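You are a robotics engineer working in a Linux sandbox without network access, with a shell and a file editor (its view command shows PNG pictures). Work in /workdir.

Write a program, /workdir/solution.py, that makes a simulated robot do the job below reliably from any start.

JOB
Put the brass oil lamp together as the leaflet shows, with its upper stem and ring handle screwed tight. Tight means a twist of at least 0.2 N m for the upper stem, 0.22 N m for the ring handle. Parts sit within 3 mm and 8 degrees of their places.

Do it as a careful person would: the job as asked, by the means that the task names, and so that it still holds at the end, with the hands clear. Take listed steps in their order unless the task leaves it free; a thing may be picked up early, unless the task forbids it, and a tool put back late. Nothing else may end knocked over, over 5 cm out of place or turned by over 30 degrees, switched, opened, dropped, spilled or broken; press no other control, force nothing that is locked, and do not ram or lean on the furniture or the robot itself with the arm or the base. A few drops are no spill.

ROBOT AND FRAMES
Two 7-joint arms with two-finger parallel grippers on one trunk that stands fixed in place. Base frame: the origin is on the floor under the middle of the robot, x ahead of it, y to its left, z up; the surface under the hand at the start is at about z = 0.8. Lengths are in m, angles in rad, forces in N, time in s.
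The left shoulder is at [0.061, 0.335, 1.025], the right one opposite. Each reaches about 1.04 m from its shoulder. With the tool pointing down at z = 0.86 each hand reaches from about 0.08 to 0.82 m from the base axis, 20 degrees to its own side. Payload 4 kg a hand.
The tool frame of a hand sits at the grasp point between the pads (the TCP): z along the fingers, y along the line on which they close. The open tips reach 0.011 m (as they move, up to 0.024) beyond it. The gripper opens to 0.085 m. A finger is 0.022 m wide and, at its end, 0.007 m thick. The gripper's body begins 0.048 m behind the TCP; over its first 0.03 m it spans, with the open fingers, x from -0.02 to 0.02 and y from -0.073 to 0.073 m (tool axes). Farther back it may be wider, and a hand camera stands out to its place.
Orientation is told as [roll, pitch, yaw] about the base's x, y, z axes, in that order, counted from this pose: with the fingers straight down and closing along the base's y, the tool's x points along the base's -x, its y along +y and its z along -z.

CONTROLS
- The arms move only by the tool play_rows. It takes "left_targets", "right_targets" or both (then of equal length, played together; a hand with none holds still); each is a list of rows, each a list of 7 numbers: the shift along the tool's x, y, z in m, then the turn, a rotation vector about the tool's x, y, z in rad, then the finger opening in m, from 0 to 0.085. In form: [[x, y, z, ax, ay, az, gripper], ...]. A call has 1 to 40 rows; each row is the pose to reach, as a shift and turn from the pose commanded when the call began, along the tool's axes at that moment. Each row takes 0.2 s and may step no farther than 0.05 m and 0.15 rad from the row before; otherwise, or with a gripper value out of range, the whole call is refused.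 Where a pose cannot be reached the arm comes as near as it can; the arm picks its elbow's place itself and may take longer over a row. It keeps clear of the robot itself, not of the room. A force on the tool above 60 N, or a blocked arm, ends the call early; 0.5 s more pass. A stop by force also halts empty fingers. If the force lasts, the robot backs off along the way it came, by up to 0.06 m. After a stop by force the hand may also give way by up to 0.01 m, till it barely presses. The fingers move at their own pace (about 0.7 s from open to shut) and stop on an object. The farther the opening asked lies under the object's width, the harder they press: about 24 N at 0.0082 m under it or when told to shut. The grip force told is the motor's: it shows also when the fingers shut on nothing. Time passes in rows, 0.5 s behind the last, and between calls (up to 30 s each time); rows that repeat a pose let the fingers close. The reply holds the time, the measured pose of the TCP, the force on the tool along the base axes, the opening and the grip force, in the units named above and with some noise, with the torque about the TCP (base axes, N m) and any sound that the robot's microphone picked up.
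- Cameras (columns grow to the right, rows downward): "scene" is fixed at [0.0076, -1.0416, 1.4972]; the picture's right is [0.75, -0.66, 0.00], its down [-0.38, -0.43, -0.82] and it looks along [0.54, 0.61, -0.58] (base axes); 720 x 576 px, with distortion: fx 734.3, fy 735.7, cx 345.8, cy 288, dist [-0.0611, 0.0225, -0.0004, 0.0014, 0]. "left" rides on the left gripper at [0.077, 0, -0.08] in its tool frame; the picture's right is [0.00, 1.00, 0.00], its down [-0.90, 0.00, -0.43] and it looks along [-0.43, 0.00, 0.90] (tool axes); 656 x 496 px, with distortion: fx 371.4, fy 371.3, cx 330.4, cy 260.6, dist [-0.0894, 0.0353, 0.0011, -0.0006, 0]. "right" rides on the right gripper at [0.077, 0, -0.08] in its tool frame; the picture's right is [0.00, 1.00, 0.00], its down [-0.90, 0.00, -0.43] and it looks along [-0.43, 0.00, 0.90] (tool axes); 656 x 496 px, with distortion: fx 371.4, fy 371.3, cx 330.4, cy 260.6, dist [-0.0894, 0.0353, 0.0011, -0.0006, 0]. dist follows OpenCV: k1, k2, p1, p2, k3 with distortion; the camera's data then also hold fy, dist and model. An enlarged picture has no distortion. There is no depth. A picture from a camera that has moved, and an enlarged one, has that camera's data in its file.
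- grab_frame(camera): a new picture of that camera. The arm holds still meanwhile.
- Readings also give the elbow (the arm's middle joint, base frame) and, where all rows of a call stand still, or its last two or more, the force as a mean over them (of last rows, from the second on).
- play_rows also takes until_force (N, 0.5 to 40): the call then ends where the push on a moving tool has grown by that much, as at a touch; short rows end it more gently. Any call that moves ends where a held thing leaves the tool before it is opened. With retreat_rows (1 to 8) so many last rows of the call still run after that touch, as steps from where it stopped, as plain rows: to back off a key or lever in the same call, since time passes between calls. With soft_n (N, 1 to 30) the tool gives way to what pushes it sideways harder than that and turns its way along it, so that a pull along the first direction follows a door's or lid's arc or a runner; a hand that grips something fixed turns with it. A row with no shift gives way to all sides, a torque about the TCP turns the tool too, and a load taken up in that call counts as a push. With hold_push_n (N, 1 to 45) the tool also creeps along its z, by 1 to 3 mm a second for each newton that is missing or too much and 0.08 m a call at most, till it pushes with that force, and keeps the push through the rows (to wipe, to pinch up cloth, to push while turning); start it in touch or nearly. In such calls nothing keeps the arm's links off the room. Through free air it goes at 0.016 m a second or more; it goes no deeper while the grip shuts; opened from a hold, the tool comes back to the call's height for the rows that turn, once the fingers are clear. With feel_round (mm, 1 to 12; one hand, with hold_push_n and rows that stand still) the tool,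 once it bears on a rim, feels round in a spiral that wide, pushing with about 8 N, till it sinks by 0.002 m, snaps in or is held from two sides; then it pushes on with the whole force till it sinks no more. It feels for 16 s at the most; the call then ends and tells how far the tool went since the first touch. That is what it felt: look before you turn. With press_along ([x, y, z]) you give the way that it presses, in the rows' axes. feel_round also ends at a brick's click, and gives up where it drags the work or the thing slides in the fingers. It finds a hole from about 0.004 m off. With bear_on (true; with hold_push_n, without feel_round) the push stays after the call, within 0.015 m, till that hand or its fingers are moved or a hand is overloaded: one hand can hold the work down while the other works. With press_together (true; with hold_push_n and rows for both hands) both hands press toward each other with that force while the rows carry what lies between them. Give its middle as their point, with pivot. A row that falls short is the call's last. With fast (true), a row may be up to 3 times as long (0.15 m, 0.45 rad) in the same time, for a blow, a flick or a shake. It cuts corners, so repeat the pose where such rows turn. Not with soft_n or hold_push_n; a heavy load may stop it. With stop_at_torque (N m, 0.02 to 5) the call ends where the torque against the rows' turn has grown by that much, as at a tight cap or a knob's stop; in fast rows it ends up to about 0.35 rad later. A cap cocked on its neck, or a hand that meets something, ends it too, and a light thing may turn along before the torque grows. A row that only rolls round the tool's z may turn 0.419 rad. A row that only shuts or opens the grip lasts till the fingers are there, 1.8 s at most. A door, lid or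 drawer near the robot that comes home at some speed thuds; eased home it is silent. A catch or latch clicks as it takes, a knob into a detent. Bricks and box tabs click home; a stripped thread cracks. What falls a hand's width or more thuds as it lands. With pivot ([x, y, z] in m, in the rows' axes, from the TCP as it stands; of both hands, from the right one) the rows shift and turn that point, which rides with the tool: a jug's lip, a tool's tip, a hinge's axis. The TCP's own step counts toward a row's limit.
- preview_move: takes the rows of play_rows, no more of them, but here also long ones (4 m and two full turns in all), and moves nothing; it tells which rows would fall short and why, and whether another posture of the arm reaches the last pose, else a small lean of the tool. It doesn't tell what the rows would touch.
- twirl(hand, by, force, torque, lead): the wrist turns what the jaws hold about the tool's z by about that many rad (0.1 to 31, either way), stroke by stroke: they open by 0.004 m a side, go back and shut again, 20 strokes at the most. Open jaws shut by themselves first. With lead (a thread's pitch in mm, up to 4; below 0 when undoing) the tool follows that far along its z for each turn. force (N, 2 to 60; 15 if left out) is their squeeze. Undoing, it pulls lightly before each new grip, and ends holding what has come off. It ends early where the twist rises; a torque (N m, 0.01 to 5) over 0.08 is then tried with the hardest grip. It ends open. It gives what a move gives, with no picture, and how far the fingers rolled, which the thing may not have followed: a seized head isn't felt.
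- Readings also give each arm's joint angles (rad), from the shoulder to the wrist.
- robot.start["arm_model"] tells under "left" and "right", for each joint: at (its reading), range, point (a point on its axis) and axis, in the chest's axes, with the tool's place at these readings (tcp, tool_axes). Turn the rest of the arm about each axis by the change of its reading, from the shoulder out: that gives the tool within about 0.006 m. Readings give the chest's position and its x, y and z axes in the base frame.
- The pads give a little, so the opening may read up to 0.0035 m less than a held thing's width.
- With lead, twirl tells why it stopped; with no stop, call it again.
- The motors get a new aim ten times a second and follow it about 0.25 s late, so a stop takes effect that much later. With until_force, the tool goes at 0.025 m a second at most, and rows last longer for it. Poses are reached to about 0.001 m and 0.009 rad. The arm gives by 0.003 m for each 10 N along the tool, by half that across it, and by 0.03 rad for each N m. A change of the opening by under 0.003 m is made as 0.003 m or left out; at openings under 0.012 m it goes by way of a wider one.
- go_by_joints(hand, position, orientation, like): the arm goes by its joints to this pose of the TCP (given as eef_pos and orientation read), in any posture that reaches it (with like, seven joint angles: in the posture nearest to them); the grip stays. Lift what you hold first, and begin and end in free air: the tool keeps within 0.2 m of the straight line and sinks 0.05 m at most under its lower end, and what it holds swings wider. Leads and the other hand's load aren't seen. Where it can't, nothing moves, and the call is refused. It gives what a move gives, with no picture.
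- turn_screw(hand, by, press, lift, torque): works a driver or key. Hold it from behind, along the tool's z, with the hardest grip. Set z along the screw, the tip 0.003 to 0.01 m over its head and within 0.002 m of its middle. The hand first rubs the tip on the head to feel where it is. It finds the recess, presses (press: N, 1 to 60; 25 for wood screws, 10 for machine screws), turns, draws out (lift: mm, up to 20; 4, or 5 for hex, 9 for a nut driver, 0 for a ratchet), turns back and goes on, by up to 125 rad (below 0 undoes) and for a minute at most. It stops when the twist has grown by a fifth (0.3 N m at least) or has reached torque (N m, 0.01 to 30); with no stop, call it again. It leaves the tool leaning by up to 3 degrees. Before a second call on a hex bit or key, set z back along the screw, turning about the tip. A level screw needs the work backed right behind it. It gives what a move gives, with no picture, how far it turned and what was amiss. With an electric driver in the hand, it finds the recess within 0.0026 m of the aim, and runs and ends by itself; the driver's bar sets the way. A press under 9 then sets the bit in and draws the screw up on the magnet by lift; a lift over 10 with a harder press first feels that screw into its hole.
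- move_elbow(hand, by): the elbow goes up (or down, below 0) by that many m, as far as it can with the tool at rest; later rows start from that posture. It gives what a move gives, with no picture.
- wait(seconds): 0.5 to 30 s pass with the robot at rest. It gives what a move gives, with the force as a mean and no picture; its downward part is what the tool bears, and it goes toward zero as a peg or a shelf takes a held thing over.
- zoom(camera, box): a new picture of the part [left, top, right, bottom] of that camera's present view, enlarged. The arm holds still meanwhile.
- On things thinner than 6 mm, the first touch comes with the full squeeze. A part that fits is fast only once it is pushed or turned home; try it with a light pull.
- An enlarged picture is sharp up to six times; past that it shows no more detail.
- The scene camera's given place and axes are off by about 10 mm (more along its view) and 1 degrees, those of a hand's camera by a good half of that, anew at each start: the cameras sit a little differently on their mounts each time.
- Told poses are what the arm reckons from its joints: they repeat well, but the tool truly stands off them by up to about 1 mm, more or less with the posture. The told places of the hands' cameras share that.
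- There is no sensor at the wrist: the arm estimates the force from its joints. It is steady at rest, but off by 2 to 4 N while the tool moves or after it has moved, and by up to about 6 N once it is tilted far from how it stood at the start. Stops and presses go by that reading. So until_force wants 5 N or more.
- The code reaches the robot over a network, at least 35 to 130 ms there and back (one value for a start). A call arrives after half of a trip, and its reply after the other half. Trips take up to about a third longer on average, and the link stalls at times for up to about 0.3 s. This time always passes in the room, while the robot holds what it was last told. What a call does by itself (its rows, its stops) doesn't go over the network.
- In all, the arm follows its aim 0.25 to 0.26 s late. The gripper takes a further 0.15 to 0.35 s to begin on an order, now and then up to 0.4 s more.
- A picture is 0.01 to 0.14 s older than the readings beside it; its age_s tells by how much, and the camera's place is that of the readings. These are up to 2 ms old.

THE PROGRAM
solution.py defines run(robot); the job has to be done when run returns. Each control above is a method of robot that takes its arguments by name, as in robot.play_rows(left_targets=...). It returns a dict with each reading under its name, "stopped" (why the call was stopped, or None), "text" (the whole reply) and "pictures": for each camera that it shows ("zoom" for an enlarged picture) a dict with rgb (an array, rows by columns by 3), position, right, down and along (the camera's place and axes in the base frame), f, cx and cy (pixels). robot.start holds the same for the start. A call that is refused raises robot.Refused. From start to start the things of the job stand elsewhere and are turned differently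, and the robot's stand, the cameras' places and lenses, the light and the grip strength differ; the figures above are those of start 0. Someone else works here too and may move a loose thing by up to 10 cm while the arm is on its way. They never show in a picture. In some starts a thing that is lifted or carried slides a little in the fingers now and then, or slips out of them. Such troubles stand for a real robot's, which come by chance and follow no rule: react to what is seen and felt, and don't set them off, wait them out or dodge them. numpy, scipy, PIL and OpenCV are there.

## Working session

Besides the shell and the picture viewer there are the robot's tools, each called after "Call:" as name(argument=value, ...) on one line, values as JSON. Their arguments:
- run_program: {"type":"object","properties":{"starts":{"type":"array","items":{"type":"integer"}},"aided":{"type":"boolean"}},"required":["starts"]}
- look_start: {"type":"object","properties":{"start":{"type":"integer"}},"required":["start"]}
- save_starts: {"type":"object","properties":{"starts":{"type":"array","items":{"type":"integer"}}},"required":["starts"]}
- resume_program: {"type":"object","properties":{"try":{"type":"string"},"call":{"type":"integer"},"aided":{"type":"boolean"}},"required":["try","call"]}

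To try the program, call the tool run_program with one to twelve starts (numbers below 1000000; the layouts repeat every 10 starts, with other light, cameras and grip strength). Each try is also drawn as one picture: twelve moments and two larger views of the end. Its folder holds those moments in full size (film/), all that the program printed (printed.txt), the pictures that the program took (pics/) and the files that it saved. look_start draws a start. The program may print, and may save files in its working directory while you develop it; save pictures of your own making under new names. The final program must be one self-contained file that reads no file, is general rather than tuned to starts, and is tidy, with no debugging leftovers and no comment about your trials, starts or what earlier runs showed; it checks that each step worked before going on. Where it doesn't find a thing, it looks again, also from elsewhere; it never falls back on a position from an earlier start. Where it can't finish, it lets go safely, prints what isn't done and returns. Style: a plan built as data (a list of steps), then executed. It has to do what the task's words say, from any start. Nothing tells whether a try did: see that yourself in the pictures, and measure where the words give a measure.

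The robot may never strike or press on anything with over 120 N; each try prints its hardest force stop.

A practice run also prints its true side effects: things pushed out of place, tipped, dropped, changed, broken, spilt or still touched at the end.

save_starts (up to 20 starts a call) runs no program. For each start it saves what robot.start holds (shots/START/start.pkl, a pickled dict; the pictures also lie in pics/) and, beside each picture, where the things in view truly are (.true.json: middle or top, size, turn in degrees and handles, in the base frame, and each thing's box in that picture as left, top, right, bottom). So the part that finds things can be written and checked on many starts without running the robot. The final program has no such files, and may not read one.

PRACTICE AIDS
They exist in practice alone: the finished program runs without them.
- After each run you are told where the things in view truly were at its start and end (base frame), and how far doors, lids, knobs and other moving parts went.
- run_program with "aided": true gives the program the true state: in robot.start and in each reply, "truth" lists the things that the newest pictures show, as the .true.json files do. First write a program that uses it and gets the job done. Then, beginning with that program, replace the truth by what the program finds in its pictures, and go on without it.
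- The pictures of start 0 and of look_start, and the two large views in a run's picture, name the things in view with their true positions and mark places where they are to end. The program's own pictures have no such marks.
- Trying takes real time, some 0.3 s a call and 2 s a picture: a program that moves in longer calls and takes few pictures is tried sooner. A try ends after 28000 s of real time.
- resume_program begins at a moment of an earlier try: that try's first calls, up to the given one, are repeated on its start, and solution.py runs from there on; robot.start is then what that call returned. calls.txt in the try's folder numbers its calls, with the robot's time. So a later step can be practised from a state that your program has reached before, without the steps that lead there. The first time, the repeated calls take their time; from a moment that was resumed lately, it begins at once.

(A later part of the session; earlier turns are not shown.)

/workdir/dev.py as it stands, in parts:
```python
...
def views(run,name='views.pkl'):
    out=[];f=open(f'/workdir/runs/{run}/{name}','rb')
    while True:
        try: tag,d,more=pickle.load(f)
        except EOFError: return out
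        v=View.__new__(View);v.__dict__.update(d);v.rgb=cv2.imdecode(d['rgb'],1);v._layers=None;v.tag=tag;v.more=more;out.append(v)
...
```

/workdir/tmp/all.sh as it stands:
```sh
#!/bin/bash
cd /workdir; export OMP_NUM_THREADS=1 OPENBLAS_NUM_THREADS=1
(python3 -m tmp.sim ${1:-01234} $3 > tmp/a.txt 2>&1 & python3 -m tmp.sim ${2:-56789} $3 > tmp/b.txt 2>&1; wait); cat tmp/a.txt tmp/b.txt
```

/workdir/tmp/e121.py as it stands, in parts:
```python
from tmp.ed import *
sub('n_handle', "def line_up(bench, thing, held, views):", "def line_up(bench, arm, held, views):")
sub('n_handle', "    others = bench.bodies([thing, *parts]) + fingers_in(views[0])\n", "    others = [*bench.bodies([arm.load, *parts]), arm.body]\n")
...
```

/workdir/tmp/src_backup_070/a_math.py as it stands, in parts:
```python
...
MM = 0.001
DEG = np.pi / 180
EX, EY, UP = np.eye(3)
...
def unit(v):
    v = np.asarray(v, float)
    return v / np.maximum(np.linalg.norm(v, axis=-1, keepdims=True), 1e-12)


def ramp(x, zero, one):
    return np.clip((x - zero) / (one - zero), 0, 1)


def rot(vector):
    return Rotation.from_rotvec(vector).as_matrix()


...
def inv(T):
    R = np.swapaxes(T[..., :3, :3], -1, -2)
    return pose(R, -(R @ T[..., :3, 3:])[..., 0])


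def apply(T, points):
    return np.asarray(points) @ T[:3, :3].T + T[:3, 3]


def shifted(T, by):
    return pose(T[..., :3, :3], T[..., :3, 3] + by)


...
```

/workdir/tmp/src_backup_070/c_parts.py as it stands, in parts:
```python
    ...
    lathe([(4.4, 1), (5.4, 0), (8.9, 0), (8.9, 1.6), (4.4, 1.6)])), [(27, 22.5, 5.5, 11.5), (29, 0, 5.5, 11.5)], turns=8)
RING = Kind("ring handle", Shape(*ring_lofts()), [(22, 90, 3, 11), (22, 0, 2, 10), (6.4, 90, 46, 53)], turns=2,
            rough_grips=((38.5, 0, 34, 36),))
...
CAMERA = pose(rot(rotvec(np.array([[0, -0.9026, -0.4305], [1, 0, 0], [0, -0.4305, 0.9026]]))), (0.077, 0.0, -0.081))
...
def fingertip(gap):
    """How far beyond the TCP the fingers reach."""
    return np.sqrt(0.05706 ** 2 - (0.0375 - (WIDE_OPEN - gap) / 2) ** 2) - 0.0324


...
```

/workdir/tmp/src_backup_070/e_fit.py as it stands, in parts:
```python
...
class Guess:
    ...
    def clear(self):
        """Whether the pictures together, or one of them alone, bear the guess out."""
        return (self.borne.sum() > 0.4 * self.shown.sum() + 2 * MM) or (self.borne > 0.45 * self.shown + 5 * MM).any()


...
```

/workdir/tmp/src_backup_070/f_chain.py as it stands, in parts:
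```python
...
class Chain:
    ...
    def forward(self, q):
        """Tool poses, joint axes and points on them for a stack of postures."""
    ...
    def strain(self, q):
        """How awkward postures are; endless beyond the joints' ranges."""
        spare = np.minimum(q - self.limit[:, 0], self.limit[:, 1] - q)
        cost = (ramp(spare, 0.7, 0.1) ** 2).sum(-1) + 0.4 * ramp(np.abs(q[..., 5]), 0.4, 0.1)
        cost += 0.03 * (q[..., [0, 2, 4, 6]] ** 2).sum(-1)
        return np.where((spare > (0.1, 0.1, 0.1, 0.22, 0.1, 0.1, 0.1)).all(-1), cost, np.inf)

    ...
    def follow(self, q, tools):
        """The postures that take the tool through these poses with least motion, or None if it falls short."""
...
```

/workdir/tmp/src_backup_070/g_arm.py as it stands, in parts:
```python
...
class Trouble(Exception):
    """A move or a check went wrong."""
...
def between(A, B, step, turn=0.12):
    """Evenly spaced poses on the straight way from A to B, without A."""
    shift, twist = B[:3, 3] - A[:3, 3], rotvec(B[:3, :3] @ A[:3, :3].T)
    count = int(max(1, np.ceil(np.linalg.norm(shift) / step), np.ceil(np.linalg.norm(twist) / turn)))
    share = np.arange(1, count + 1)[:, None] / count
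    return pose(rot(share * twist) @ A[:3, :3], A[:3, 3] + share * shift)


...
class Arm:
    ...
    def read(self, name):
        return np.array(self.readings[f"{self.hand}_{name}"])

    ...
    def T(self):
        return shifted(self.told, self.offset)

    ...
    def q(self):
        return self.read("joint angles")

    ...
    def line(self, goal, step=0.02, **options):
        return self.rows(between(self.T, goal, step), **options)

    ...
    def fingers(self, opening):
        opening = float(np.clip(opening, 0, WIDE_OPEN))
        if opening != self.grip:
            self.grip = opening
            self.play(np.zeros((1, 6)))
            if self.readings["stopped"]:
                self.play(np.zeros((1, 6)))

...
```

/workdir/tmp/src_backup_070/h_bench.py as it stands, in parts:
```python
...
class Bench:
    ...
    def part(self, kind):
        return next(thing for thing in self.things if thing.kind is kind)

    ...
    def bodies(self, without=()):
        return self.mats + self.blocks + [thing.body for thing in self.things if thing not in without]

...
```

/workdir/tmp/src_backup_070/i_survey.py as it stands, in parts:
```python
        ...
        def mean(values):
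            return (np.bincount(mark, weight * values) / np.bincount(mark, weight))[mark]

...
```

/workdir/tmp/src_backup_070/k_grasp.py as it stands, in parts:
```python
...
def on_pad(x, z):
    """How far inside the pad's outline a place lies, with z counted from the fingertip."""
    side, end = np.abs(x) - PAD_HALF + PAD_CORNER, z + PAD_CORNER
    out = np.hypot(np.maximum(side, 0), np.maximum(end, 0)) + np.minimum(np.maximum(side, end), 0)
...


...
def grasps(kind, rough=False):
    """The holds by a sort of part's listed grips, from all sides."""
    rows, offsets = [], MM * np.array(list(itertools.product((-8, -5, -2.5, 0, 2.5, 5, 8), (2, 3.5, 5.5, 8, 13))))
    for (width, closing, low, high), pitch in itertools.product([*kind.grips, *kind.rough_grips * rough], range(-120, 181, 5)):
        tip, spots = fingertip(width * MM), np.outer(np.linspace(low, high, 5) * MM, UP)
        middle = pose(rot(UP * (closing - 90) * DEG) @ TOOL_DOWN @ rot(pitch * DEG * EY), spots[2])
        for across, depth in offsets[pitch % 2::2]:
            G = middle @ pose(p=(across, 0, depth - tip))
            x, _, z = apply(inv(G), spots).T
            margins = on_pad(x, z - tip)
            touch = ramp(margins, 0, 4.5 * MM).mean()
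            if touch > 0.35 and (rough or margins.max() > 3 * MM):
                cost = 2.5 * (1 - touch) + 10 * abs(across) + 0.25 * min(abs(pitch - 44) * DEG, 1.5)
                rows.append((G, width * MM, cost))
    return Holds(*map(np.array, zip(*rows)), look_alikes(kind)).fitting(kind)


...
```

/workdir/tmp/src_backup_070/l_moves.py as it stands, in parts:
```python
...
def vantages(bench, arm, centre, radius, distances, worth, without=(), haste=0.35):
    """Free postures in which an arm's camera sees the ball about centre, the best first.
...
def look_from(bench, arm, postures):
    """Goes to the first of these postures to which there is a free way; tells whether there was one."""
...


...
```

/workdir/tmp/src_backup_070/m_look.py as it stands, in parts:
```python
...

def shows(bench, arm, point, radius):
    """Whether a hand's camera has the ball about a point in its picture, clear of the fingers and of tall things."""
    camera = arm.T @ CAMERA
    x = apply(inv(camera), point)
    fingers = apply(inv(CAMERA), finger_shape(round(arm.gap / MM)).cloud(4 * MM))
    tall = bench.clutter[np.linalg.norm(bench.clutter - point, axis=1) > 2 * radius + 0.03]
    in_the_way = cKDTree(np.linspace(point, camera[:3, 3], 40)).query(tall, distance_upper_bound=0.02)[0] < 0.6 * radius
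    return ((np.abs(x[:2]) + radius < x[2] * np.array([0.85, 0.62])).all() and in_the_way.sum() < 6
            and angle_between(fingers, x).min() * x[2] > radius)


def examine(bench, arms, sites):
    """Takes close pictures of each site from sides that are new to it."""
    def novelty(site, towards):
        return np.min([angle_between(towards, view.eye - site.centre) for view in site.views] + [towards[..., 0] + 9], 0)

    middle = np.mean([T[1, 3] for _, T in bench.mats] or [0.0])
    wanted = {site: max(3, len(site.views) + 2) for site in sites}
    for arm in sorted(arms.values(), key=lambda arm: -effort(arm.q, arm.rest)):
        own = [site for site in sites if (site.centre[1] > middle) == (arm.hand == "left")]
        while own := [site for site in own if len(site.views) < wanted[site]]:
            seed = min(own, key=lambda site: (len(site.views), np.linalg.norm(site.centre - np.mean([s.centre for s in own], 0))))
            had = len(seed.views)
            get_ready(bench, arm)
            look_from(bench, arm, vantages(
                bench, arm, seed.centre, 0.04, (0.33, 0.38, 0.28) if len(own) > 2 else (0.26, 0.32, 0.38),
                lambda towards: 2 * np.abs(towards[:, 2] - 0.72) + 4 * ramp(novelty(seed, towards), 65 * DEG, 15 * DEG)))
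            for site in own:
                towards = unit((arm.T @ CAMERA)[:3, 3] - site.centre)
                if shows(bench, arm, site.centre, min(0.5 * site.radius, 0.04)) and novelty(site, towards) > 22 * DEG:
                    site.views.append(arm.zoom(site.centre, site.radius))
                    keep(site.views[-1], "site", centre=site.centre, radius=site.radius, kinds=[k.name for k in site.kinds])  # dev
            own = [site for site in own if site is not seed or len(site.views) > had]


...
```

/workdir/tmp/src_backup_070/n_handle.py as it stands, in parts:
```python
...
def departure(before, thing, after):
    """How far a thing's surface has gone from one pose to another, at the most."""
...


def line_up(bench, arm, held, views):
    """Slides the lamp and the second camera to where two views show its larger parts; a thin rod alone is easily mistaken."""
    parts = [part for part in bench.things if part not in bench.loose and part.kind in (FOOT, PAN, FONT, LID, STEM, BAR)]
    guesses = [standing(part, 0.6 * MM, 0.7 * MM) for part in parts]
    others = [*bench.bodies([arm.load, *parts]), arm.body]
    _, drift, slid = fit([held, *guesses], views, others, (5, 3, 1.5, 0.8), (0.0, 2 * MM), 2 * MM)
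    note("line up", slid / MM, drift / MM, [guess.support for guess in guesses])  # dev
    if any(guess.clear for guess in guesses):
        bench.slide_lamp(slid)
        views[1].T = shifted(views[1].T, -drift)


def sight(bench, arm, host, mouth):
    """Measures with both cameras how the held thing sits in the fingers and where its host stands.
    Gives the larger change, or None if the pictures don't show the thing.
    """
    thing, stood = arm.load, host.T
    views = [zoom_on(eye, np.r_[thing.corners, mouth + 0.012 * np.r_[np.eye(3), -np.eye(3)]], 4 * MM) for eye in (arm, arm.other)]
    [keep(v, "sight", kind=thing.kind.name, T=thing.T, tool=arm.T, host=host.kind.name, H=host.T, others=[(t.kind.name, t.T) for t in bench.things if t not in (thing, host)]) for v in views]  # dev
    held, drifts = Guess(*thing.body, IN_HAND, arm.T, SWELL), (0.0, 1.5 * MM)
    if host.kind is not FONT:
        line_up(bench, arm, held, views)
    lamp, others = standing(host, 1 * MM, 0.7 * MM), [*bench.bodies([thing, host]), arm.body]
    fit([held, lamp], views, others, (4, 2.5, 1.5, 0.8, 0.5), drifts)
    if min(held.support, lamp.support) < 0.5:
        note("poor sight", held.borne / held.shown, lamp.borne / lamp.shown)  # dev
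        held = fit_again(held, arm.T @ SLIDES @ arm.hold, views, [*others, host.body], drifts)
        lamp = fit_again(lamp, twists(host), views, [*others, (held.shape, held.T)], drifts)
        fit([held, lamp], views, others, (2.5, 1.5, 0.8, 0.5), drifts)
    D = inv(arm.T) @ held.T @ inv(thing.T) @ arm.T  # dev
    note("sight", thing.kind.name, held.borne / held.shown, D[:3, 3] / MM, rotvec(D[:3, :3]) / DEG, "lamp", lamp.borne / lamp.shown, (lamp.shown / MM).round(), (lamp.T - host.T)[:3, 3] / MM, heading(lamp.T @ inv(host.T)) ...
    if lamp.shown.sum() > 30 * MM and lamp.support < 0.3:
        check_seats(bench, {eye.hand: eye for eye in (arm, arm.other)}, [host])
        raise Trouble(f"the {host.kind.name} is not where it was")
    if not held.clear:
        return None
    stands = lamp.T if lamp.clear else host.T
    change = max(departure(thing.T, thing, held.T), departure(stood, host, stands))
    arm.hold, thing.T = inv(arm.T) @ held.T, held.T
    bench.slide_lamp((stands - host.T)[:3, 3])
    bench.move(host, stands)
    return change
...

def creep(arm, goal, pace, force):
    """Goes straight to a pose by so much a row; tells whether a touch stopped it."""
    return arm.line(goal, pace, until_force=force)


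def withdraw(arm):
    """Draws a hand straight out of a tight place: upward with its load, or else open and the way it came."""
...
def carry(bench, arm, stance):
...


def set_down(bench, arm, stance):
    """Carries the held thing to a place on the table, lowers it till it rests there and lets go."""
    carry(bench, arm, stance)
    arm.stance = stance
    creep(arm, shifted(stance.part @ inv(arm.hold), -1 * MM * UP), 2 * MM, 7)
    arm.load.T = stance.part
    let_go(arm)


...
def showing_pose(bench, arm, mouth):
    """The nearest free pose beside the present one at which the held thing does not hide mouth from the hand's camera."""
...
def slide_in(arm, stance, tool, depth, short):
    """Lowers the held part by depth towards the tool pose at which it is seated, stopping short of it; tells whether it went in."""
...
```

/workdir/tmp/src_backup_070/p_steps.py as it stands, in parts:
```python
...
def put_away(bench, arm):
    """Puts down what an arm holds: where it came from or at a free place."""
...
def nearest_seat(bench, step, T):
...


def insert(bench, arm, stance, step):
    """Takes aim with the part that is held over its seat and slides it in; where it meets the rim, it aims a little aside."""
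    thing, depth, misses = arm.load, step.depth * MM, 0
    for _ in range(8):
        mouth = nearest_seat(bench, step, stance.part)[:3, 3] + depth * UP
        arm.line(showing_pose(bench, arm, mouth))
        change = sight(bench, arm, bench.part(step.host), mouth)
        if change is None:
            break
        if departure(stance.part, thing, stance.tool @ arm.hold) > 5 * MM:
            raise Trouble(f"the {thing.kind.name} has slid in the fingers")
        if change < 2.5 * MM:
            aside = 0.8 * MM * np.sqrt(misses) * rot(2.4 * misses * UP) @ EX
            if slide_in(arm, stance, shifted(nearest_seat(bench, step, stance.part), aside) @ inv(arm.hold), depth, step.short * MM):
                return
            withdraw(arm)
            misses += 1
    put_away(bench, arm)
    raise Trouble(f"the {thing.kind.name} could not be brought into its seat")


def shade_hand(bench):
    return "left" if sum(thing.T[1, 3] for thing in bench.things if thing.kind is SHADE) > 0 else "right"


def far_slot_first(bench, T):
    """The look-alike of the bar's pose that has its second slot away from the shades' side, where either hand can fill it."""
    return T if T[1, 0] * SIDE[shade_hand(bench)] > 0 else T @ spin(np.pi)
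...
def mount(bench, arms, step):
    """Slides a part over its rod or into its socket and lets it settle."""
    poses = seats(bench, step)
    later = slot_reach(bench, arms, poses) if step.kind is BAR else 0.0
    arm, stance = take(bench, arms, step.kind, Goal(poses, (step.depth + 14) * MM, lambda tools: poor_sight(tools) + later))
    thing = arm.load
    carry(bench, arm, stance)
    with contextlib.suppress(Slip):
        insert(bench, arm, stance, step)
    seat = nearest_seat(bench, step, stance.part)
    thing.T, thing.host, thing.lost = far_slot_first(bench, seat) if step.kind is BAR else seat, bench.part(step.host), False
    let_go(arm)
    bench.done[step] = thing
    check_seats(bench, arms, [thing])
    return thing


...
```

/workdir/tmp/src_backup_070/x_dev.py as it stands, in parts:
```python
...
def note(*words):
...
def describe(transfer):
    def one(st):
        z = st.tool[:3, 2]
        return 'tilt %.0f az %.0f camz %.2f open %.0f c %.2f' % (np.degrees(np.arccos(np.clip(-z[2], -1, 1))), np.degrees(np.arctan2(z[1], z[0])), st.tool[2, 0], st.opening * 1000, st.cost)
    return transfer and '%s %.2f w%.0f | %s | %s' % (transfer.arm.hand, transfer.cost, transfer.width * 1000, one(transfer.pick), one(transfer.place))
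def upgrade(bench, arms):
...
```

```bash
cd /workdir && cat > tmp/e122.py <<'E'
from tmp.ed import *
sub('c_parts','(22, 0, 2, 10)','(22, 0, 4, 11.5)')
sub('k_grasp','cost = 2.5 * (1 - touch) + 10 * abs(across)','cost = 2.5 * (1 - touch) + ramp(margins.max(), 5.5 * MM, 3 * MM) + 10 * abs(across)')
sub('x_dev',"""    return transfer and '%s %.2f w%.0f | %s | %s' % (transfer.arm.hand, transfer.cost, transfer.width * 1000,""",
"""    def margin():
        best = -9
        for w, _, low, high in transfer.thing.kind.grips:
            if abs(w * MM - transfer.width) < 1e-6:
                x, _, z = apply(inv(transfer.hold), np.outer(np.linspace(low, high, 5) * MM, UP)).T
                best = max(best, np.median(on_pad(x, z - fingertip(w * MM))) / MM)
        return best
    return transfer and '%s %.2f w%.0f/m%.1f | %s | %s' % (transfer.arm.hand, transfer.cost, transfer.width * 1000, margin(),""")

# examine: only go where the site will be seen
cut('m_look','def shows(bench, arm, point, radius):','    x = apply(inv(camera), point)','''def shows(bench, arm, camera, point, radius):
    """Whether a hand's camera at this pose has the ball about a point in its picture, clear of the fingers and of tall things."""
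''')
sub('m_look','''    middle = np.mean([T[1, 3] for _, T in bench.mats] or [0.0])
''','''    def adds_to(site, arm, tool):
        camera = tool @ CAMERA
        return (shows(bench, arm, camera, site.centre, min(0.5 * site.radius, 0.04))
                and novelty(site, unit(camera[:3, 3] - site.centre)) > 22 * DEG)

    middle = np.mean([T[1, 3] for _, T in bench.mats] or [0.0])
''')
cut('m_look','            look_from(bench, arm, vantages(','                    site.views.append(','''            postures = vantages(bench, arm, seed.centre, 0.04, (0.33, 0.38, 0.28) if len(own) > 2 else (0.26, 0.32, 0.38),
                                lambda towards: 2 * np.abs(towards[:, 2] - 0.72) + 4 * ramp(novelty(seed, towards), 65 * DEG, 15 * DEG))
            look_from(bench, arm, (q for q in postures if adds_to(seed, arm, arm.chain.forward(q[None])[0][0])))
            for site in own:
                if adds_to(site, arm, arm.T):
''')

# come down straight, look before going sideways
sub('n_handle','''def set_down(bench, arm, stance):''','''def come_down(bench, arm, stance):
    """Carries a part to the lamp, the last of the way straight down and by touch, since it may have sunk in the fingers."""
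    higher = shifted(stance.above, SINKING * UP)
    path = arm.chain.follow(stance.q_above, between(stance.above, higher, 0.015))
    reached = path is not None and np.isfinite(arm.chain.strain(path)).all()
    start = replace(stance, above=higher, q_above=path[-1]) if reached else stance
    note("come down", reached)  # dev
    carry(bench, arm, start)
    arm.stance = start
    creep(arm, stance.above, 5 * MM, 7)


def set_down(bench, arm, stance):''')
sub('n_handle','''def creep(arm, goal, pace, force):''','''SINKING = 26 * MM  # how far a part may slide down in the fingers and still be held


def creep(arm, goal, pace, force):''')
sub('n_handle','''    if lamp.shown.sum() > 30 * MM and lamp.support < 0.3:
''','''    if lamp.shown.sum() > 30 * MM and lamp.support < 0.3:
        withdraw(arm)
''')
cut('p_steps','def insert(bench, arm, stance, step):','def shade_hand','''def insert(bench, arm, stance, step):
    """Takes aim with the part that is held over its seat and slides it in; where it meets the rim, it aims a little aside.

    The hand moves sideways only after a first look has shown that the part hangs clear.
    """
    thing, depth, misses = arm.load, step.depth * MM, 0
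    for look in range(9):
        mouth = nearest_seat(bench, step, stance.part)[:3, 3] + depth * UP
        if look:
            arm.line(showing_pose(bench, arm, mouth))
        change = sight(bench, arm, bench.part(step.host), mouth)
        if change is None:
            break
        if departure(stance.part, thing, stance.tool @ arm.hold) > 5 * MM:
            raise Trouble(f"the {thing.kind.name} has slid in the fingers")
        if look and change < 2.5 * MM:
            aside = 0.8 * MM * np.sqrt(misses) * rot(2.4 * misses * UP) @ EX
            if slide_in(arm, stance, shifted(nearest_seat(bench, step, stance.part), aside) @ inv(arm.hold), depth, step.short * MM):
                return
            withdraw(arm)
            misses += 1
    withdraw(arm)
    put_away(bench, arm)
    raise Trouble(f"the {thing.kind.name} could not be brought into its seat")


''')
sub('p_steps','''    thing = arm.load
    carry(bench, arm, stance)
''','''    thing = arm.load
    come_down(bench, arm, stance)
''')
E
python3 -m tmp.e122 && ./build.sh dev && sed -n 1,200p src/e_fit.py | grep -n "def \|clear\|support" ; sed -n 1,80p tmp/sim.py
```

```text
2971 solution.py
4:def first_hit(view, uv, bodies):
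31:def visible_edges(view, shape, T, others, most=260):
62:def find_edges(view, at, normal, outline, reach):
63:    """How far along its normal (m) the picture shows each edge point, and how clearly."""
104:    def support(self):
108:    def clear(self):
113:def fit(guesses, views, others=(), reaches=(4, 2.5, 1.5, 0.8), drifts=0.0, together=0.0):
"""planner-only run of the whole plan with perfect sight"""
from dev import *
import dev
from tmp.fake import FakeRobot
class Sim(FakeRobot):
    width=0.0
    def play_rows(self,**k):
        h='left' if 'left_targets' in k else 'right'
        r=super().play_rows(**k)
        r[h+'_finger_gap']=max(r[h+'_finger_gap'],self.width if r[h+'_finger_gap']<1e-6 else 0)
        r[h+'_finger_force']=30;r[h+'_moment']=np.zeros(3);r[h+'_force']=np.zeros(3)
        return r
def fake_fit(guesses,*a,**k):
    for g in guesses: g.shown=g.borne=np.array([0.1])
    return np.zeros((3,3))
def fake_home(self):
    self.arm.robot.width=self.thread.width*MM
    for _ in range(2): self.stroke(0.0,np.pi,0.08,0.3)
    self.thing.wound=4.0
    return True
real_pick=dev.pick
def fake_pick(bench,transfer):
    transfer.arm.robot.width=transfer.width
    return real_pick(bench,transfer)
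dev.fit=fake_fit;dev.pick=fake_pick;dev.zoom_on=lambda *a,**k:None;dev.fingers_in=lambda v:[];dev.sight=lambda *a:0.0
dev.check_seats=lambda *a:None;dev.checkpoint=lambda *a:None;dev.spy=lambda a:None;dev.Winder.wind_home=fake_home
dev.find_again=lambda *a:None;dev.Arm.zoom=lambda *a:None
LOG=[]
def lognote(*w):
    if w[0] in ('plan','SETBACK','screw','spot','aside','slots','steady','glide'): LOG.append(' '.join(map(dev._fmt,w)))
dev.note=lognote
def load(L):
    b,arms=restore('tmp/benches/state_0000_%d.pkl'%L,None)
    if b.missing:
        for t in truth(L):
            if KIND[t['name']] in b.missing:
                b.add(truth_thing(t));b.clutter=b.clutter[cKDTree(apply(b.things[-1].T,b.things[-1].kind.shape.cloud(.004))).query(b.clutter)[0]>.025]
    return ready(b,arms)
def ready(b,arms):
    for k,v in Bench().__dict__.items(): b.__dict__.setdefault(k,v)
    for a in arms.values(): a.offset=np.zeros(3)
    sim=Sim(arms)
    b.clutter=b.clutter[b.clutter[:,0]>np.polyval(b.edge,b.clutter[:,1])]
    for a in arms.values(): a.readings.update(sim.put(a,a.q))
    return b,arms
def go(b,arms):
    LOG.clear();t=time.process_time()
    try:
        with contextlib.redirect_stdout(None): dev.carry_out(b,arms)
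        res='ok'
    except Trouble as e: res='FAIL %s: %s'%(dev.next_step(b),e)
    return res,time.process_time()-t
if __name__=='__main__':
    dev.checkpoint=lambda name,st: dev._P(open("tmp/benches/state_0000_%d%s.pkl"%(L,name),"wb")).dump(st)
    dev.Recorder=Sim;Sim.count=0
    for L in map(int,sys.argv[1]):
        b,arms=load(L);res,t=go(b,arms)
        plans=[l for l in LOG if l.startswith('plan')]
        print(L,res,'cpu %.0f'%t,'calls',arms['left'].robot.n,'plans',len(plans),'setbacks',sum(l.startswith('SETB') for l in LOG),flush=True)
        if sys.argv[2:]: print('\n'.join('   '+l for l in LOG if any(p in l for p in sys.argv[2].split('|'))))
```

```bash
cd /workdir && cat > tmp/e123.py <<'E'
from tmp.ed import *
sub('n_handle','others = [*bench.bodies([arm.load, *parts]), arm.body]','others = [*bench.bodies([arm.load, *parts]), arm.body, arm.other.body]')
sub('n_handle','[*bench.bodies([thing, host]), arm.body]','[*bench.bodies([thing, host]), arm.body, arm.other.body]')
E
python3 -m tmp.e123 && ./build.sh dev && sed -i "s/'steady','glide')/'steady','glide','come down')/" tmp/sim.py && grep -n "preview" tmp/fake.py; sed -n 1,30p src/e_fit.py; cat tmp/fake.py
```

```text
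2971 solution.py

# ---------------------------------------------------------------- fitting shapes to pictures

def first_hit(view, uv, bodies):
    """The depth at which the rays through these pixels first meet a (shape, pose) of the list."""
    depth = np.full(len(uv), np.inf)
    if not len(uv):
        return depth
    rays, low, high = view.rays(uv), uv.min(0), uv.max(0)
    for shape, T in bodies:
        C = inv(view.T) @ T
        x = apply(C, shape.middle)
        if x[2] > 2 * shape.radius:
            centre, reach = (view.K @ x)[:2] / x[2], 1.6 * view.K[0, 0] * shape.radius / (x[2] - shape.radius)
            if (centre + reach < low).any() or (centre - reach > high).any():
                continue
        normals = shape.normals @ C[:3, :3].T
        offset = (normals * apply(C, shape.faces[:, 0])).sum(1)
        faces = apply(C, shape.faces[offset < 0].reshape(-1, 3)).reshape(-1, 4, 3)
        normals, offset = normals[offset < 0], offset[offset < 0]
        walls = np.cross(faces, np.roll(faces, -1, 1)).astype(np.float32)
        flat = rays.astype(np.float32)
        within = flat @ walls[:, 0].T <= 0
        for k in (1, 2, 3):
            within &= flat @ walls[:, k].T <= 0
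        ray, face = np.nonzero(within)
        np.minimum.at(depth, ray, offset[face] / np.minimum((rays[ray] * normals[face]).sum(1), -1e-9))
    return depth


"""kinematic stand-in for the robot: moves are exact, pictures blank"""
from dev import *
class FakeRobot:
    class Refused(Exception): pass
    def __init__(self,arms):
        self.arms=arms;self.n=0;self.pics=0;self.trace=[]
        for a in arms.values(): a.robot=self
    def put(self,a,q,gap=None):
        T=a.chain.forward(q[None])[0][0];h=a.hand;self.n+=1;self.trace.append((h,q))
        r={h+'_joint angles':q,h+'_eef_pos':T[:3,3],h+'_orientation':Rotation.from_matrix(T[:3,:3]@TOOL_DOWN).as_euler('xyz'),'stopped':None,'text':''}
        if gap is not None: r[h+'_finger_gap']=gap
        return r
    def play_rows(self,**k):
        h='left' if 'left_targets' in k else 'right';a=self.arms[h];R=np.array(k[h+'_targets'])
        T=a.chain.forward(a.q[None])[0][0]@pose(rot(R[:,3:6]),R[:,:3]);p=a.chain.follow(a.q,T)
        if p is None: print('FAKE falls short');p=[a.q]
        return self.put(a,p[-1],R[-1,6])
    def go_by_joints(self,hand,position,orientation,like): return self.put(self.arms[hand],np.array(like))
    def zoom(self,camera,box):
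        a=self.arms[camera];C=a.told@CAMERA;self.pics+=1
        return {'pictures':{'zoom':dict(f=1000,cx=328,cy=248,rgb=np.zeros((496,656,3),np.uint8),right=C[:3,0],down=C[:3,1],along=C[:3,2],position=C[:3,3])}}
```

```bash
cd /workdir && python3 - <<'E'
s=open('tmp/fake.py').read()
s=s.replace("    def go_by_joints","    def preview_move(self,**k): return {'text':'fall short','stopped':None}\n    def go_by_joints")
open('tmp/fake.py','w').write(s)
E
time tmp/all.sh 01234 56789 'plan|SETB|down' > tmp/all.txt 2>&1; grep -v "^   " tmp/all.txt; grep -c "down True" tmp/all.txt; grep -c "down False" tmp/all.txt; grep SETB tmp/all.txt; grep "plan ring" tmp/all.txt | cut -c1-150; echo; grep -E "/m[0-4]\.|/m-" tmp/all.txt | cut -c1-150
```

```text
0 ok cpu 66 calls 392 plans 17 setbacks 0
1 ok cpu 43 calls 388 plans 18 setbacks 0
2 ok cpu 46 calls 421 plans 20 setbacks 0
3 ok cpu 59 calls 395 plans 19 setbacks 0
4 ok cpu 46 calls 375 plans 16 setbacks 0
5 FAIL screw the upper stem: the fingers have lost the part that they turn cpu 73 calls 296 plans 11 setbacks 7
6 FAIL screw the upper stem: the fingers have lost the part that they turn cpu 46 calls 296 plans 11 setbacks 7
7 ok cpu 51 calls 376 plans 16 setbacks 0
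8 FAIL screw the upper stem: the fingers have lost the part that they turn cpu 58 calls 294 plans 11 setbacks 7
9 FAIL screw the upper stem: the fingers have lost the part that they turn cpu 56 calls 303 plans 11 setbacks 7
130
0
   SETBACK screw the upper stem the fingers have lost the part that they turn
   SETBACK screw the upper stem the fingers have lost the part that they turn
   SETBACK screw the upper stem the fingers have lost the part that they turn
   SETBACK screw the upper stem the fingers have lost the part that they turn
   SETBACK screw the upper stem the fingers have lost the part that they turn
   SETBACK screw the upper stem the fingers have lost the part that they turn
   SETBACK screw the upper stem the fingers have lost the part that they turn
   SETBACK screw the upper stem the fingers have lost the part that they turn
   SETBACK screw the upper stem the fingers have lost the part that they turn
   SETBACK screw the upper stem the fingers have lost the part that they turn
   SETBACK screw the upper stem the fingers have lost the part that they turn
   SETBACK screw the upper stem the fingers have lost the part that they turn
   SETBACK screw the upper stem the fingers have lost the part that they turn
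   SETBACK screw the upper stem the fingers have lost the part that they turn
   SETBACK screw the upper stem the fingers have lost the part that they turn
   SETBACK screw the upper stem the fingers have lost the part that they turn
   SETBACK screw the upper stem the fingers have lost the part that they turn
   SETBACK screw the upper stem the fingers have lost the part that they turn
   SETBACK screw the upper stem the fingers have lost the part that they turn
   SETBACK screw the upper stem the fingers have lost the part that they turn
   SETBACK screw the upper stem the fingers have lost the part that they turn
   SETBACK screw the upper stem the fingers have lost the part that they turn
   SETBACK screw the upper stem the fingers have lost the part that they turn
   SETBACK screw the upper stem the fingers have lost the part that they turn
   SETBACK screw the upper stem the fingers have lost the part that they turn
   SETBACK screw the upper stem the fingers have lost the part that they turn
   SETBACK screw the upper stem the fingers have lost the part that they turn
   SETBACK screw the upper stem the fingers have lost the part that they turn
   plan ring handle 2 1 right 2.90 w22/m8.0 | tilt 11 az 78 camz 0.20 open 40 c 0.24 | tilt 90 az 90 camz -1.00 open 40 c 1.97
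   plan ring handle 2 1 None
   plan ring handle 2 4 right 5.40 w38/m-9.0 | tilt 22 az 52 camz -0.37 open 56 c 1.38 | tilt 80 az -30 camz 0.98 open 56 c 1.05
   plan ring handle 2 1 right 0.52 w6/m9.8 | tilt 35 az 60 camz 0.57 open 24 c 0.27 | tilt 35 az 45 camz 0.57 open 24 c 0.21
   plan ring handle 2 1 right 2.85 w22/m8.0 | tilt 11 az 87 camz -0.20 open 40 c 0.91 | tilt 90 az 60 camz 1.00 open 40 c 1.27
   plan ring handle 2 1 right 2.61 w22/m5.6 | tilt 9 az 82 camz -0.14 open 40 c 0.28 | tilt 95 az 60 camz 1.00 open 40 c 1.67
   plan ring handle 2 1 right 2.28 w22/m5.5 | tilt 16 az -47 camz -0.28 open 40 c 0.47 | tilt 85 az 75 camz 1.00 open 40 c 1.20
   plan ring handle 2 1 right 4.21 w22/m3.6 | tilt 33 az 84 camz 0.21 open 40 c 0.50 | tilt 105 az 75 camz -0.97 open 40 c 1.69

   plan wick holder 24 1 left 2.36 w16/m3.5 | tilt 25 az -130 camz 0.42 open 34 c 0.23 | tilt 25 az -75 camz 0.42 open 34 c 0.99
   plan wick holder 24 1 left 2.23 w16/m3.5 | tilt 20 az -70 camz 0.34 open 34 c 0.18 | tilt 20 az -75 camz 0.34 open 34 c 0.86
   plan wick holder 24 1 left 2.15 w16/m3.5 | tilt 20 az -53 camz 0.34 open 34 c 0.14 | tilt 20 az -90 camz 0.34 open 34 c 0.81
   plan wick holder 24 1 left 2.37 w16/m3.5 | tilt 25 az -54 camz 0.42 open 34 c 0.30 | tilt 25 az -60 camz 0.42 open 34 c 0.93
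   plan wick holder 24 1 left 2.02 w16/m2.0 | tilt 15 az -40 camz 0.26 open 34 c 0.09 | tilt 15 az -75 camz 0.26 open 34 c 0.48
   plan wick holder 24 1 left 2.08 w16/m1.2 | tilt 30 az -71 camz 0.50 open 34 c 0.20 | tilt 30 az -60 camz 0.50 open 34 c 0.33
   plan wick holder 24 1 left 2.16 w16/m3.5 | tilt 30 az -55 camz 0.50 open 34 c 0.30 | tilt 30 az -75 camz 0.50 open 34 c 0.73
   plan wick holder 24 1 left 3.64 w16/m2.8 | tilt 9 az 90 camz 0.16 open 34 c 0.28 | tilt 100 az -60 camz 0.98 open 34 c 1.38
   plan ring handle 2 4 right 5.40 w38/m-9.0 | tilt 22 az 52 camz -0.37 open 56 c 1.38 | tilt 80 az -30 camz 0.98 open 56 c 1.05
   plan wick holder 24 1 left 2.26 w16/m3.5 | tilt 25 az -68 camz 0.42 open 34 c 0.14 | tilt 25 az -60 camz 0.42 open 34 c 0.99
   plan wick holder 24 1 left 2.04 w16/m2.0 | tilt 15 az -40 camz 0.26 open 34 c 0.06 | tilt 15 az -60 camz 0.26 open 34 c 0.53
   plan wick holder 24 1 left 2.11 w16/m1.2 | tilt 30 az -55 camz 0.50 open 34 c 0.20 | tilt 30 az -60 camz 0.50 open 34 c 0.36
   plan wick holder 24 1 left 3.21 w16/m2.8 | tilt 1 az 159 camz 0.00 open 34 c 0.57 | tilt 90 az -60 camz 1.00 open 34 c 0.91
   plan upper stem 1 4 right 8.04 w77/m-9.0 | tilt 14 az 18 camz 0.25 open 85 c 0.78 | tilt 14 az 38 camz 0.25 open 85 c 5.41
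   plan wick holder 24 1 left 2.15 w16/m3.5 | tilt 20 az -56 camz 0.34 open 34 c 0.21 | tilt 20 az -60 camz 0.34 open 34 c 0.75
   plan wick holder 24 1 left 2.39 w16/m3.5 | tilt 30 az -85 camz 0.50 open 34 c 0.50 | tilt 30 az -60 camz 0.50 open 34 c 0.76
   plan wick holder 24 1 left 2.77 w16/m3.5 | tilt 30 az -175 camz 0.50 open 34 c 0.91 | tilt 30 az -75 camz 0.50 open 34 c 0.73
   plan fluted collar 8 4 right 9.89 w27/m2.0 | tilt 35 az -76 camz -0.57 open 45 c 0.53 | tilt 55 az -38 camz 0.82 open 45 c 7.03
   plan fluted collar 1 4 right 9.30 w26/m-9.0 | tilt 27 az -79 camz -0.46 open 44 c 0.19 | tilt 63 az -36 camz 0.89 open 44 c 5.99
   plan wick holder 24 1 left 2.29 w16/m3.5 | tilt 25 az -71 camz 0.42 open 34 c 0.15 | tilt 25 az -75 camz 0.42 open 34 c 1.01
   plan wick holder 24 1 left 2.35 w16/m3.5 | tilt 35 az -57 camz 0.57 open 34 c 0.25 | tilt 35 az -60 camz 0.57 open 34 c 1.04
   plan wick holder 24 1 left 2.33 w16/m3.5 | tilt 40 az -70 camz 0.64 open 34 c 0.42 | tilt 40 az -90 camz 0.64 open 34 c 0.84
   plan shade bar 2 1 right 2.45 w20/m2.0 | tilt 15 az 2 camz 0.26 open 38 c 0.39 | tilt 15 az -26 camz 0.26 open 38 c 0.60
   plan wick holder 24 1 left 2.14 w16/m3.5 | tilt 10 az -27 camz 0.17 open 34 c 0.08 | tilt 10 az -60 camz 0.17 open 34 c 0.86
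   plan wick holder 24 1 left 2.19 w16/m3.5 | tilt 10 az -40 camz 0.17 open 34 c 0.09 | tilt 10 az -15 camz 0.17 open 34 c 0.89
   plan wick holder 24 1 left 2.26 w16/m3.5 | tilt 10 az -27 camz 0.17 open 34 c 0.18 | tilt 10 az -60 camz 0.17 open 34 c 0.87
   plan wick holder 24 1 left 2.27 w16/m3.5 | tilt 10 az -88 camz 0.17 open 34 c 0.22 | tilt 10 az -30 camz 0.17 open 34 c 0.85
   plan wick holder 24 1 left 2.33 w16/m3.5 | tilt 25 az -41 camz 0.42 open 34 c 0.20 | tilt 25 az -60 camz 0.42 open 34 c 1.00
   plan wick holder 24 1 left 2.48 w16/m3.5 | tilt 10 az 2 camz 0.17 open 34 c 0.35 | tilt 10 az -30 camz 0.17 open 34 c 0.93
   plan wick holder 24 1 left 2.42 w16/m3.5 | tilt 10 az 2 camz 0.17 open 34 c 0.34 | tilt 10 az -60 camz 0.17 open 34 c 0.88
   plan wick holder 24 1 left 2.85 w16/m2.8 | tilt 1 az -118 camz -0.01 open 34 c 0.23 | tilt 90 az -60 camz 1.00 open 34 c 0.88
   plan font lid 24 1 right 1.55 w20/m3.5 | tilt 32 az 75 camz 0.52 open 38 c 0.21 | tilt 50 az 75 camz 0.77 open 38 c 0.41
   plan wick holder 24 1 left 2.27 w16/m3.5 | tilt 25 az -71 camz 0.42 open 34 c 0.16 | tilt 25 az -60 camz 0.42 open 34 c 0.99
   plan wick holder 24 1 left 2.20 w16/m3.5 | tilt 30 az -54 camz 0.50 open 34 c 0.30 | tilt 30 az -45 camz 0.50 open 34 c 0.77
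   plan wick holder 24 1 left 2.20 w16/m2.2 | tilt 35 az -83 camz 0.57 open 34 c 0.37 | tilt 35 az -60 camz 0.57 open 34 c 0.46
   plan wick holder 24 1 left 2.27 w16/m3.5 | tilt 25 az -56 camz 0.42 open 34 c 0.24 | tilt 25 az -45 camz 0.42 open 34 c 0.90
   plan ring handle 2 1 right 4.21 w22/m3.6 | tilt 33 az 84 camz 0.21 open 40 c 0.50 | tilt 105 az 75 camz -0.97 open 40 c 1.69
   plan wick holder 24 1 left 2.27 w16/m3.5 | tilt 25 az -40 camz 0.42 open 34 c 0.13 | tilt 25 az -60 camz 0.42 open 34 c 1.01
   plan wick holder 24 1 left 2.05 w16/m2.0 | tilt 15 az -41 camz 0.26 open 34 c 0.07 | tilt 15 az -60 camz 0.26 open 34 c 0.52
   plan wick holder 24 1 left 2.22 w16/m3.5 | tilt 10 az -42 camz 0.17 open 34 c 0.15 | tilt 10 az -60 camz 0.17 open 34 c 0.86
   plan wick holder 24 1 left 2.17 w16/m3.5 | tilt 10 az -43 camz 0.17 open 34 c 0.12 | tilt 10 az -30 camz 0.17 open 34 c 0.85
   plan wick holder 24 1 left 2.17 w16/m3.5 | tilt 15 az -55 camz 0.26 open 34 c 0.10 | tilt 15 az -75 camz 0.26 open 34 c 0.87
   plan wick holder 24 1 left 2.32 w16/m3.5 | tilt 25 az -54 camz 0.42 open 34 c 0.26 | tilt 25 az -30 camz 0.42 open 34 c 0.94
   plan wick holder 24 1 left 2.17 w16/m3.5 | tilt 10 az -24 camz 0.17 open 34 c 0.09 | tilt 10 az -60 camz 0.17 open 34 c 0.88
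   plan wick holder 24 1 left 2.47 w16/m3.5 | tilt 0 az -137 camz -0.00 open 34 c 0.53 | tilt 0 az 0 camz 0.00 open 34 c 0.69
   plan upper stem 24 1 right 5.05 w8/m4.5 | tilt 28 az 90 camz 0.46 open 26 c 1.50 | tilt 120 az 30 camz 0.87 open 26 c 1.63
real	4m46.319s
user	9m3.344s
sys	0m1.416s
```

```bash
cd /workdir && ls && cat build.sh && wc -l src/*.py && cat tmp/sim.py | head -120
```

```text
__pycache__
build.sh
dev.py
lg.py
lg.sh
mont.py
pics
raw.sh
runs
shots
solution.py
src
start0
tmp
truths.py
xb.sh
#!/bin/bash
# usage: build.sh            the final program
#        build.sh dev        the same with logging
#        build.sh exp.py     with logging and another run()
#        build.sh RUN CALL   with logging, going on from the saved state of that call
cd /workdir
if [ -z "$1" ]; then cat src/[a-w]_*.py | grep -v '# dev$' > solution.py
elif [ "$1" = dev ]; then cat src/[a-w]_*.py src/x_dev.py > solution.py
elif [ -n "$2" ]; then f=$(ls /workdir/runs/$1/state_$(printf %04d $2)_*.pkl | tail -1); cat src/[a-w]_*.py src/x_dev.py > solution.py
  printf 'def run(robot):\n    robot = Recorder(robot)\n    bench, arms = restore("%s", robot)\n    %s\n    carry_out(bench, arms)\n' $f "${3:-pass}" >> solution.py
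else cat src/[a-w]_*.py src/x_dev.py "$@" > solution.py; fi
python3 -m py_compile solution.py && wc -l solution.py
    93 src/a_math.py
    78 src/b_shapes.py
   184 src/c_parts.py
    62 src/d_view.py
   153 src/e_fit.py
    97 src/f_chain.py
   159 src/g_arm.py
   233 src/h_bench.py
   238 src/i_survey.py
   232 src/j_find.py
   258 src/k_grasp.py
    78 src/l_moves.py
   148 src/m_look.py
   461 src/n_handle.py
    61 src/o_place.py
   272 src/p_steps.py
    65 src/q_run.py
    99 src/x_dev.py
  2971 total
"""planner-only run of the whole plan with perfect sight"""
from dev import *
import dev
from tmp.fake import FakeRobot
class Sim(FakeRobot):
    width=0.0
    def play_rows(self,**k):
        h='left' if 'left_targets' in k else 'right'
        r=super().play_rows(**k)
        r[h+'_finger_gap']=max(r[h+'_finger_gap'],self.width if r[h+'_finger_gap']<1e-6 else 0)
        r[h+'_finger_force']=30;r[h+'_moment']=np.zeros(3);r[h+'_force']=np.zeros(3)
        return r
def fake_fit(guesses,*a,**k):
    for g in guesses: g.shown=g.borne=np.array([0.1])
    return np.zeros((3,3))
def fake_home(self):
    self.arm.robot.width=self.thread.width*MM
    for _ in range(2): self.stroke(0.0,np.pi,0.08,0.3)
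    self.thing.wound=4.0
    return True
real_pick=dev.pick
def fake_pick(bench,transfer):
    transfer.arm.robot.width=transfer.width
    return real_pick(bench,transfer)
dev.fit=fake_fit;dev.pick=fake_pick;dev.zoom_on=lambda *a,**k:None;dev.fingers_in=lambda v:[];dev.sight=lambda *a:0.0
dev.check_seats=lambda *a:None;dev.checkpoint=lambda *a:None;dev.spy=lambda a:None;dev.Winder.wind_home=fake_home
dev.find_again=lambda *a:None;dev.Arm.zoom=lambda *a:None
LOG=[]
def lognote(*w):
    if w[0] in ('plan','SETBACK','screw','spot','aside','slots','steady','glide','come down'): LOG.append(' '.join(map(dev._fmt,w)))
dev.note=lognote
def load(L):
    b,arms=restore('tmp/benches/state_0000_%d.pkl'%L,None)
    if b.missing:
        for t in truth(L):
            if KIND[t['name']] in b.missing:
                b.add(truth_thing(t));b.clutter=b.clutter[cKDTree(apply(b.things[-1].T,b.things[-1].kind.shape.cloud(.004))).query(b.clutter)[0]>.025]
    return ready(b,arms)
def ready(b,arms):
    for k,v in Bench().__dict__.items(): b.__dict__.setdefault(k,v)
    for a in arms.values(): a.offset=np.zeros(3)
    sim=Sim(arms)
    b.clutter=b.clutter[b.clutter[:,0]>np.polyval(b.edge,b.clutter[:,1])]
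    for a in arms.values(): a.readings.update(sim.put(a,a.q))
    return b,arms
def go(b,arms):
    LOG.clear();t=time.process_time()
    try:
        with contextlib.redirect_stdout(None): dev.carry_out(b,arms)
        res='ok'
    except Trouble as e: res='FAIL %s: %s'%(dev.next_step(b),e)
    return res,time.process_time()-t
if __name__=='__main__':
    dev.checkpoint=lambda name,st: dev._P(open("tmp/benches/state_0000_%d%s.pkl"%(L,name),"wb")).dump(st)
    dev.Recorder=Sim;Sim.count=0
    for L in map(int,sys.argv[1]):
        b,arms=load(L);res,t=go(b,arms)
        plans=[l for l in LOG if l.startswith('plan')]
        print(L,res,'cpu %.0f'%t,'calls',arms['left'].robot.n,'plans',len(plans),'setbacks',sum(l.startswith('SETB') for l in LOG),flush=True)
        if sys.argv[2:]: print('\n'.join('   '+l for l in LOG if any(p in l for p in sys.argv[2].split('|'))))
```

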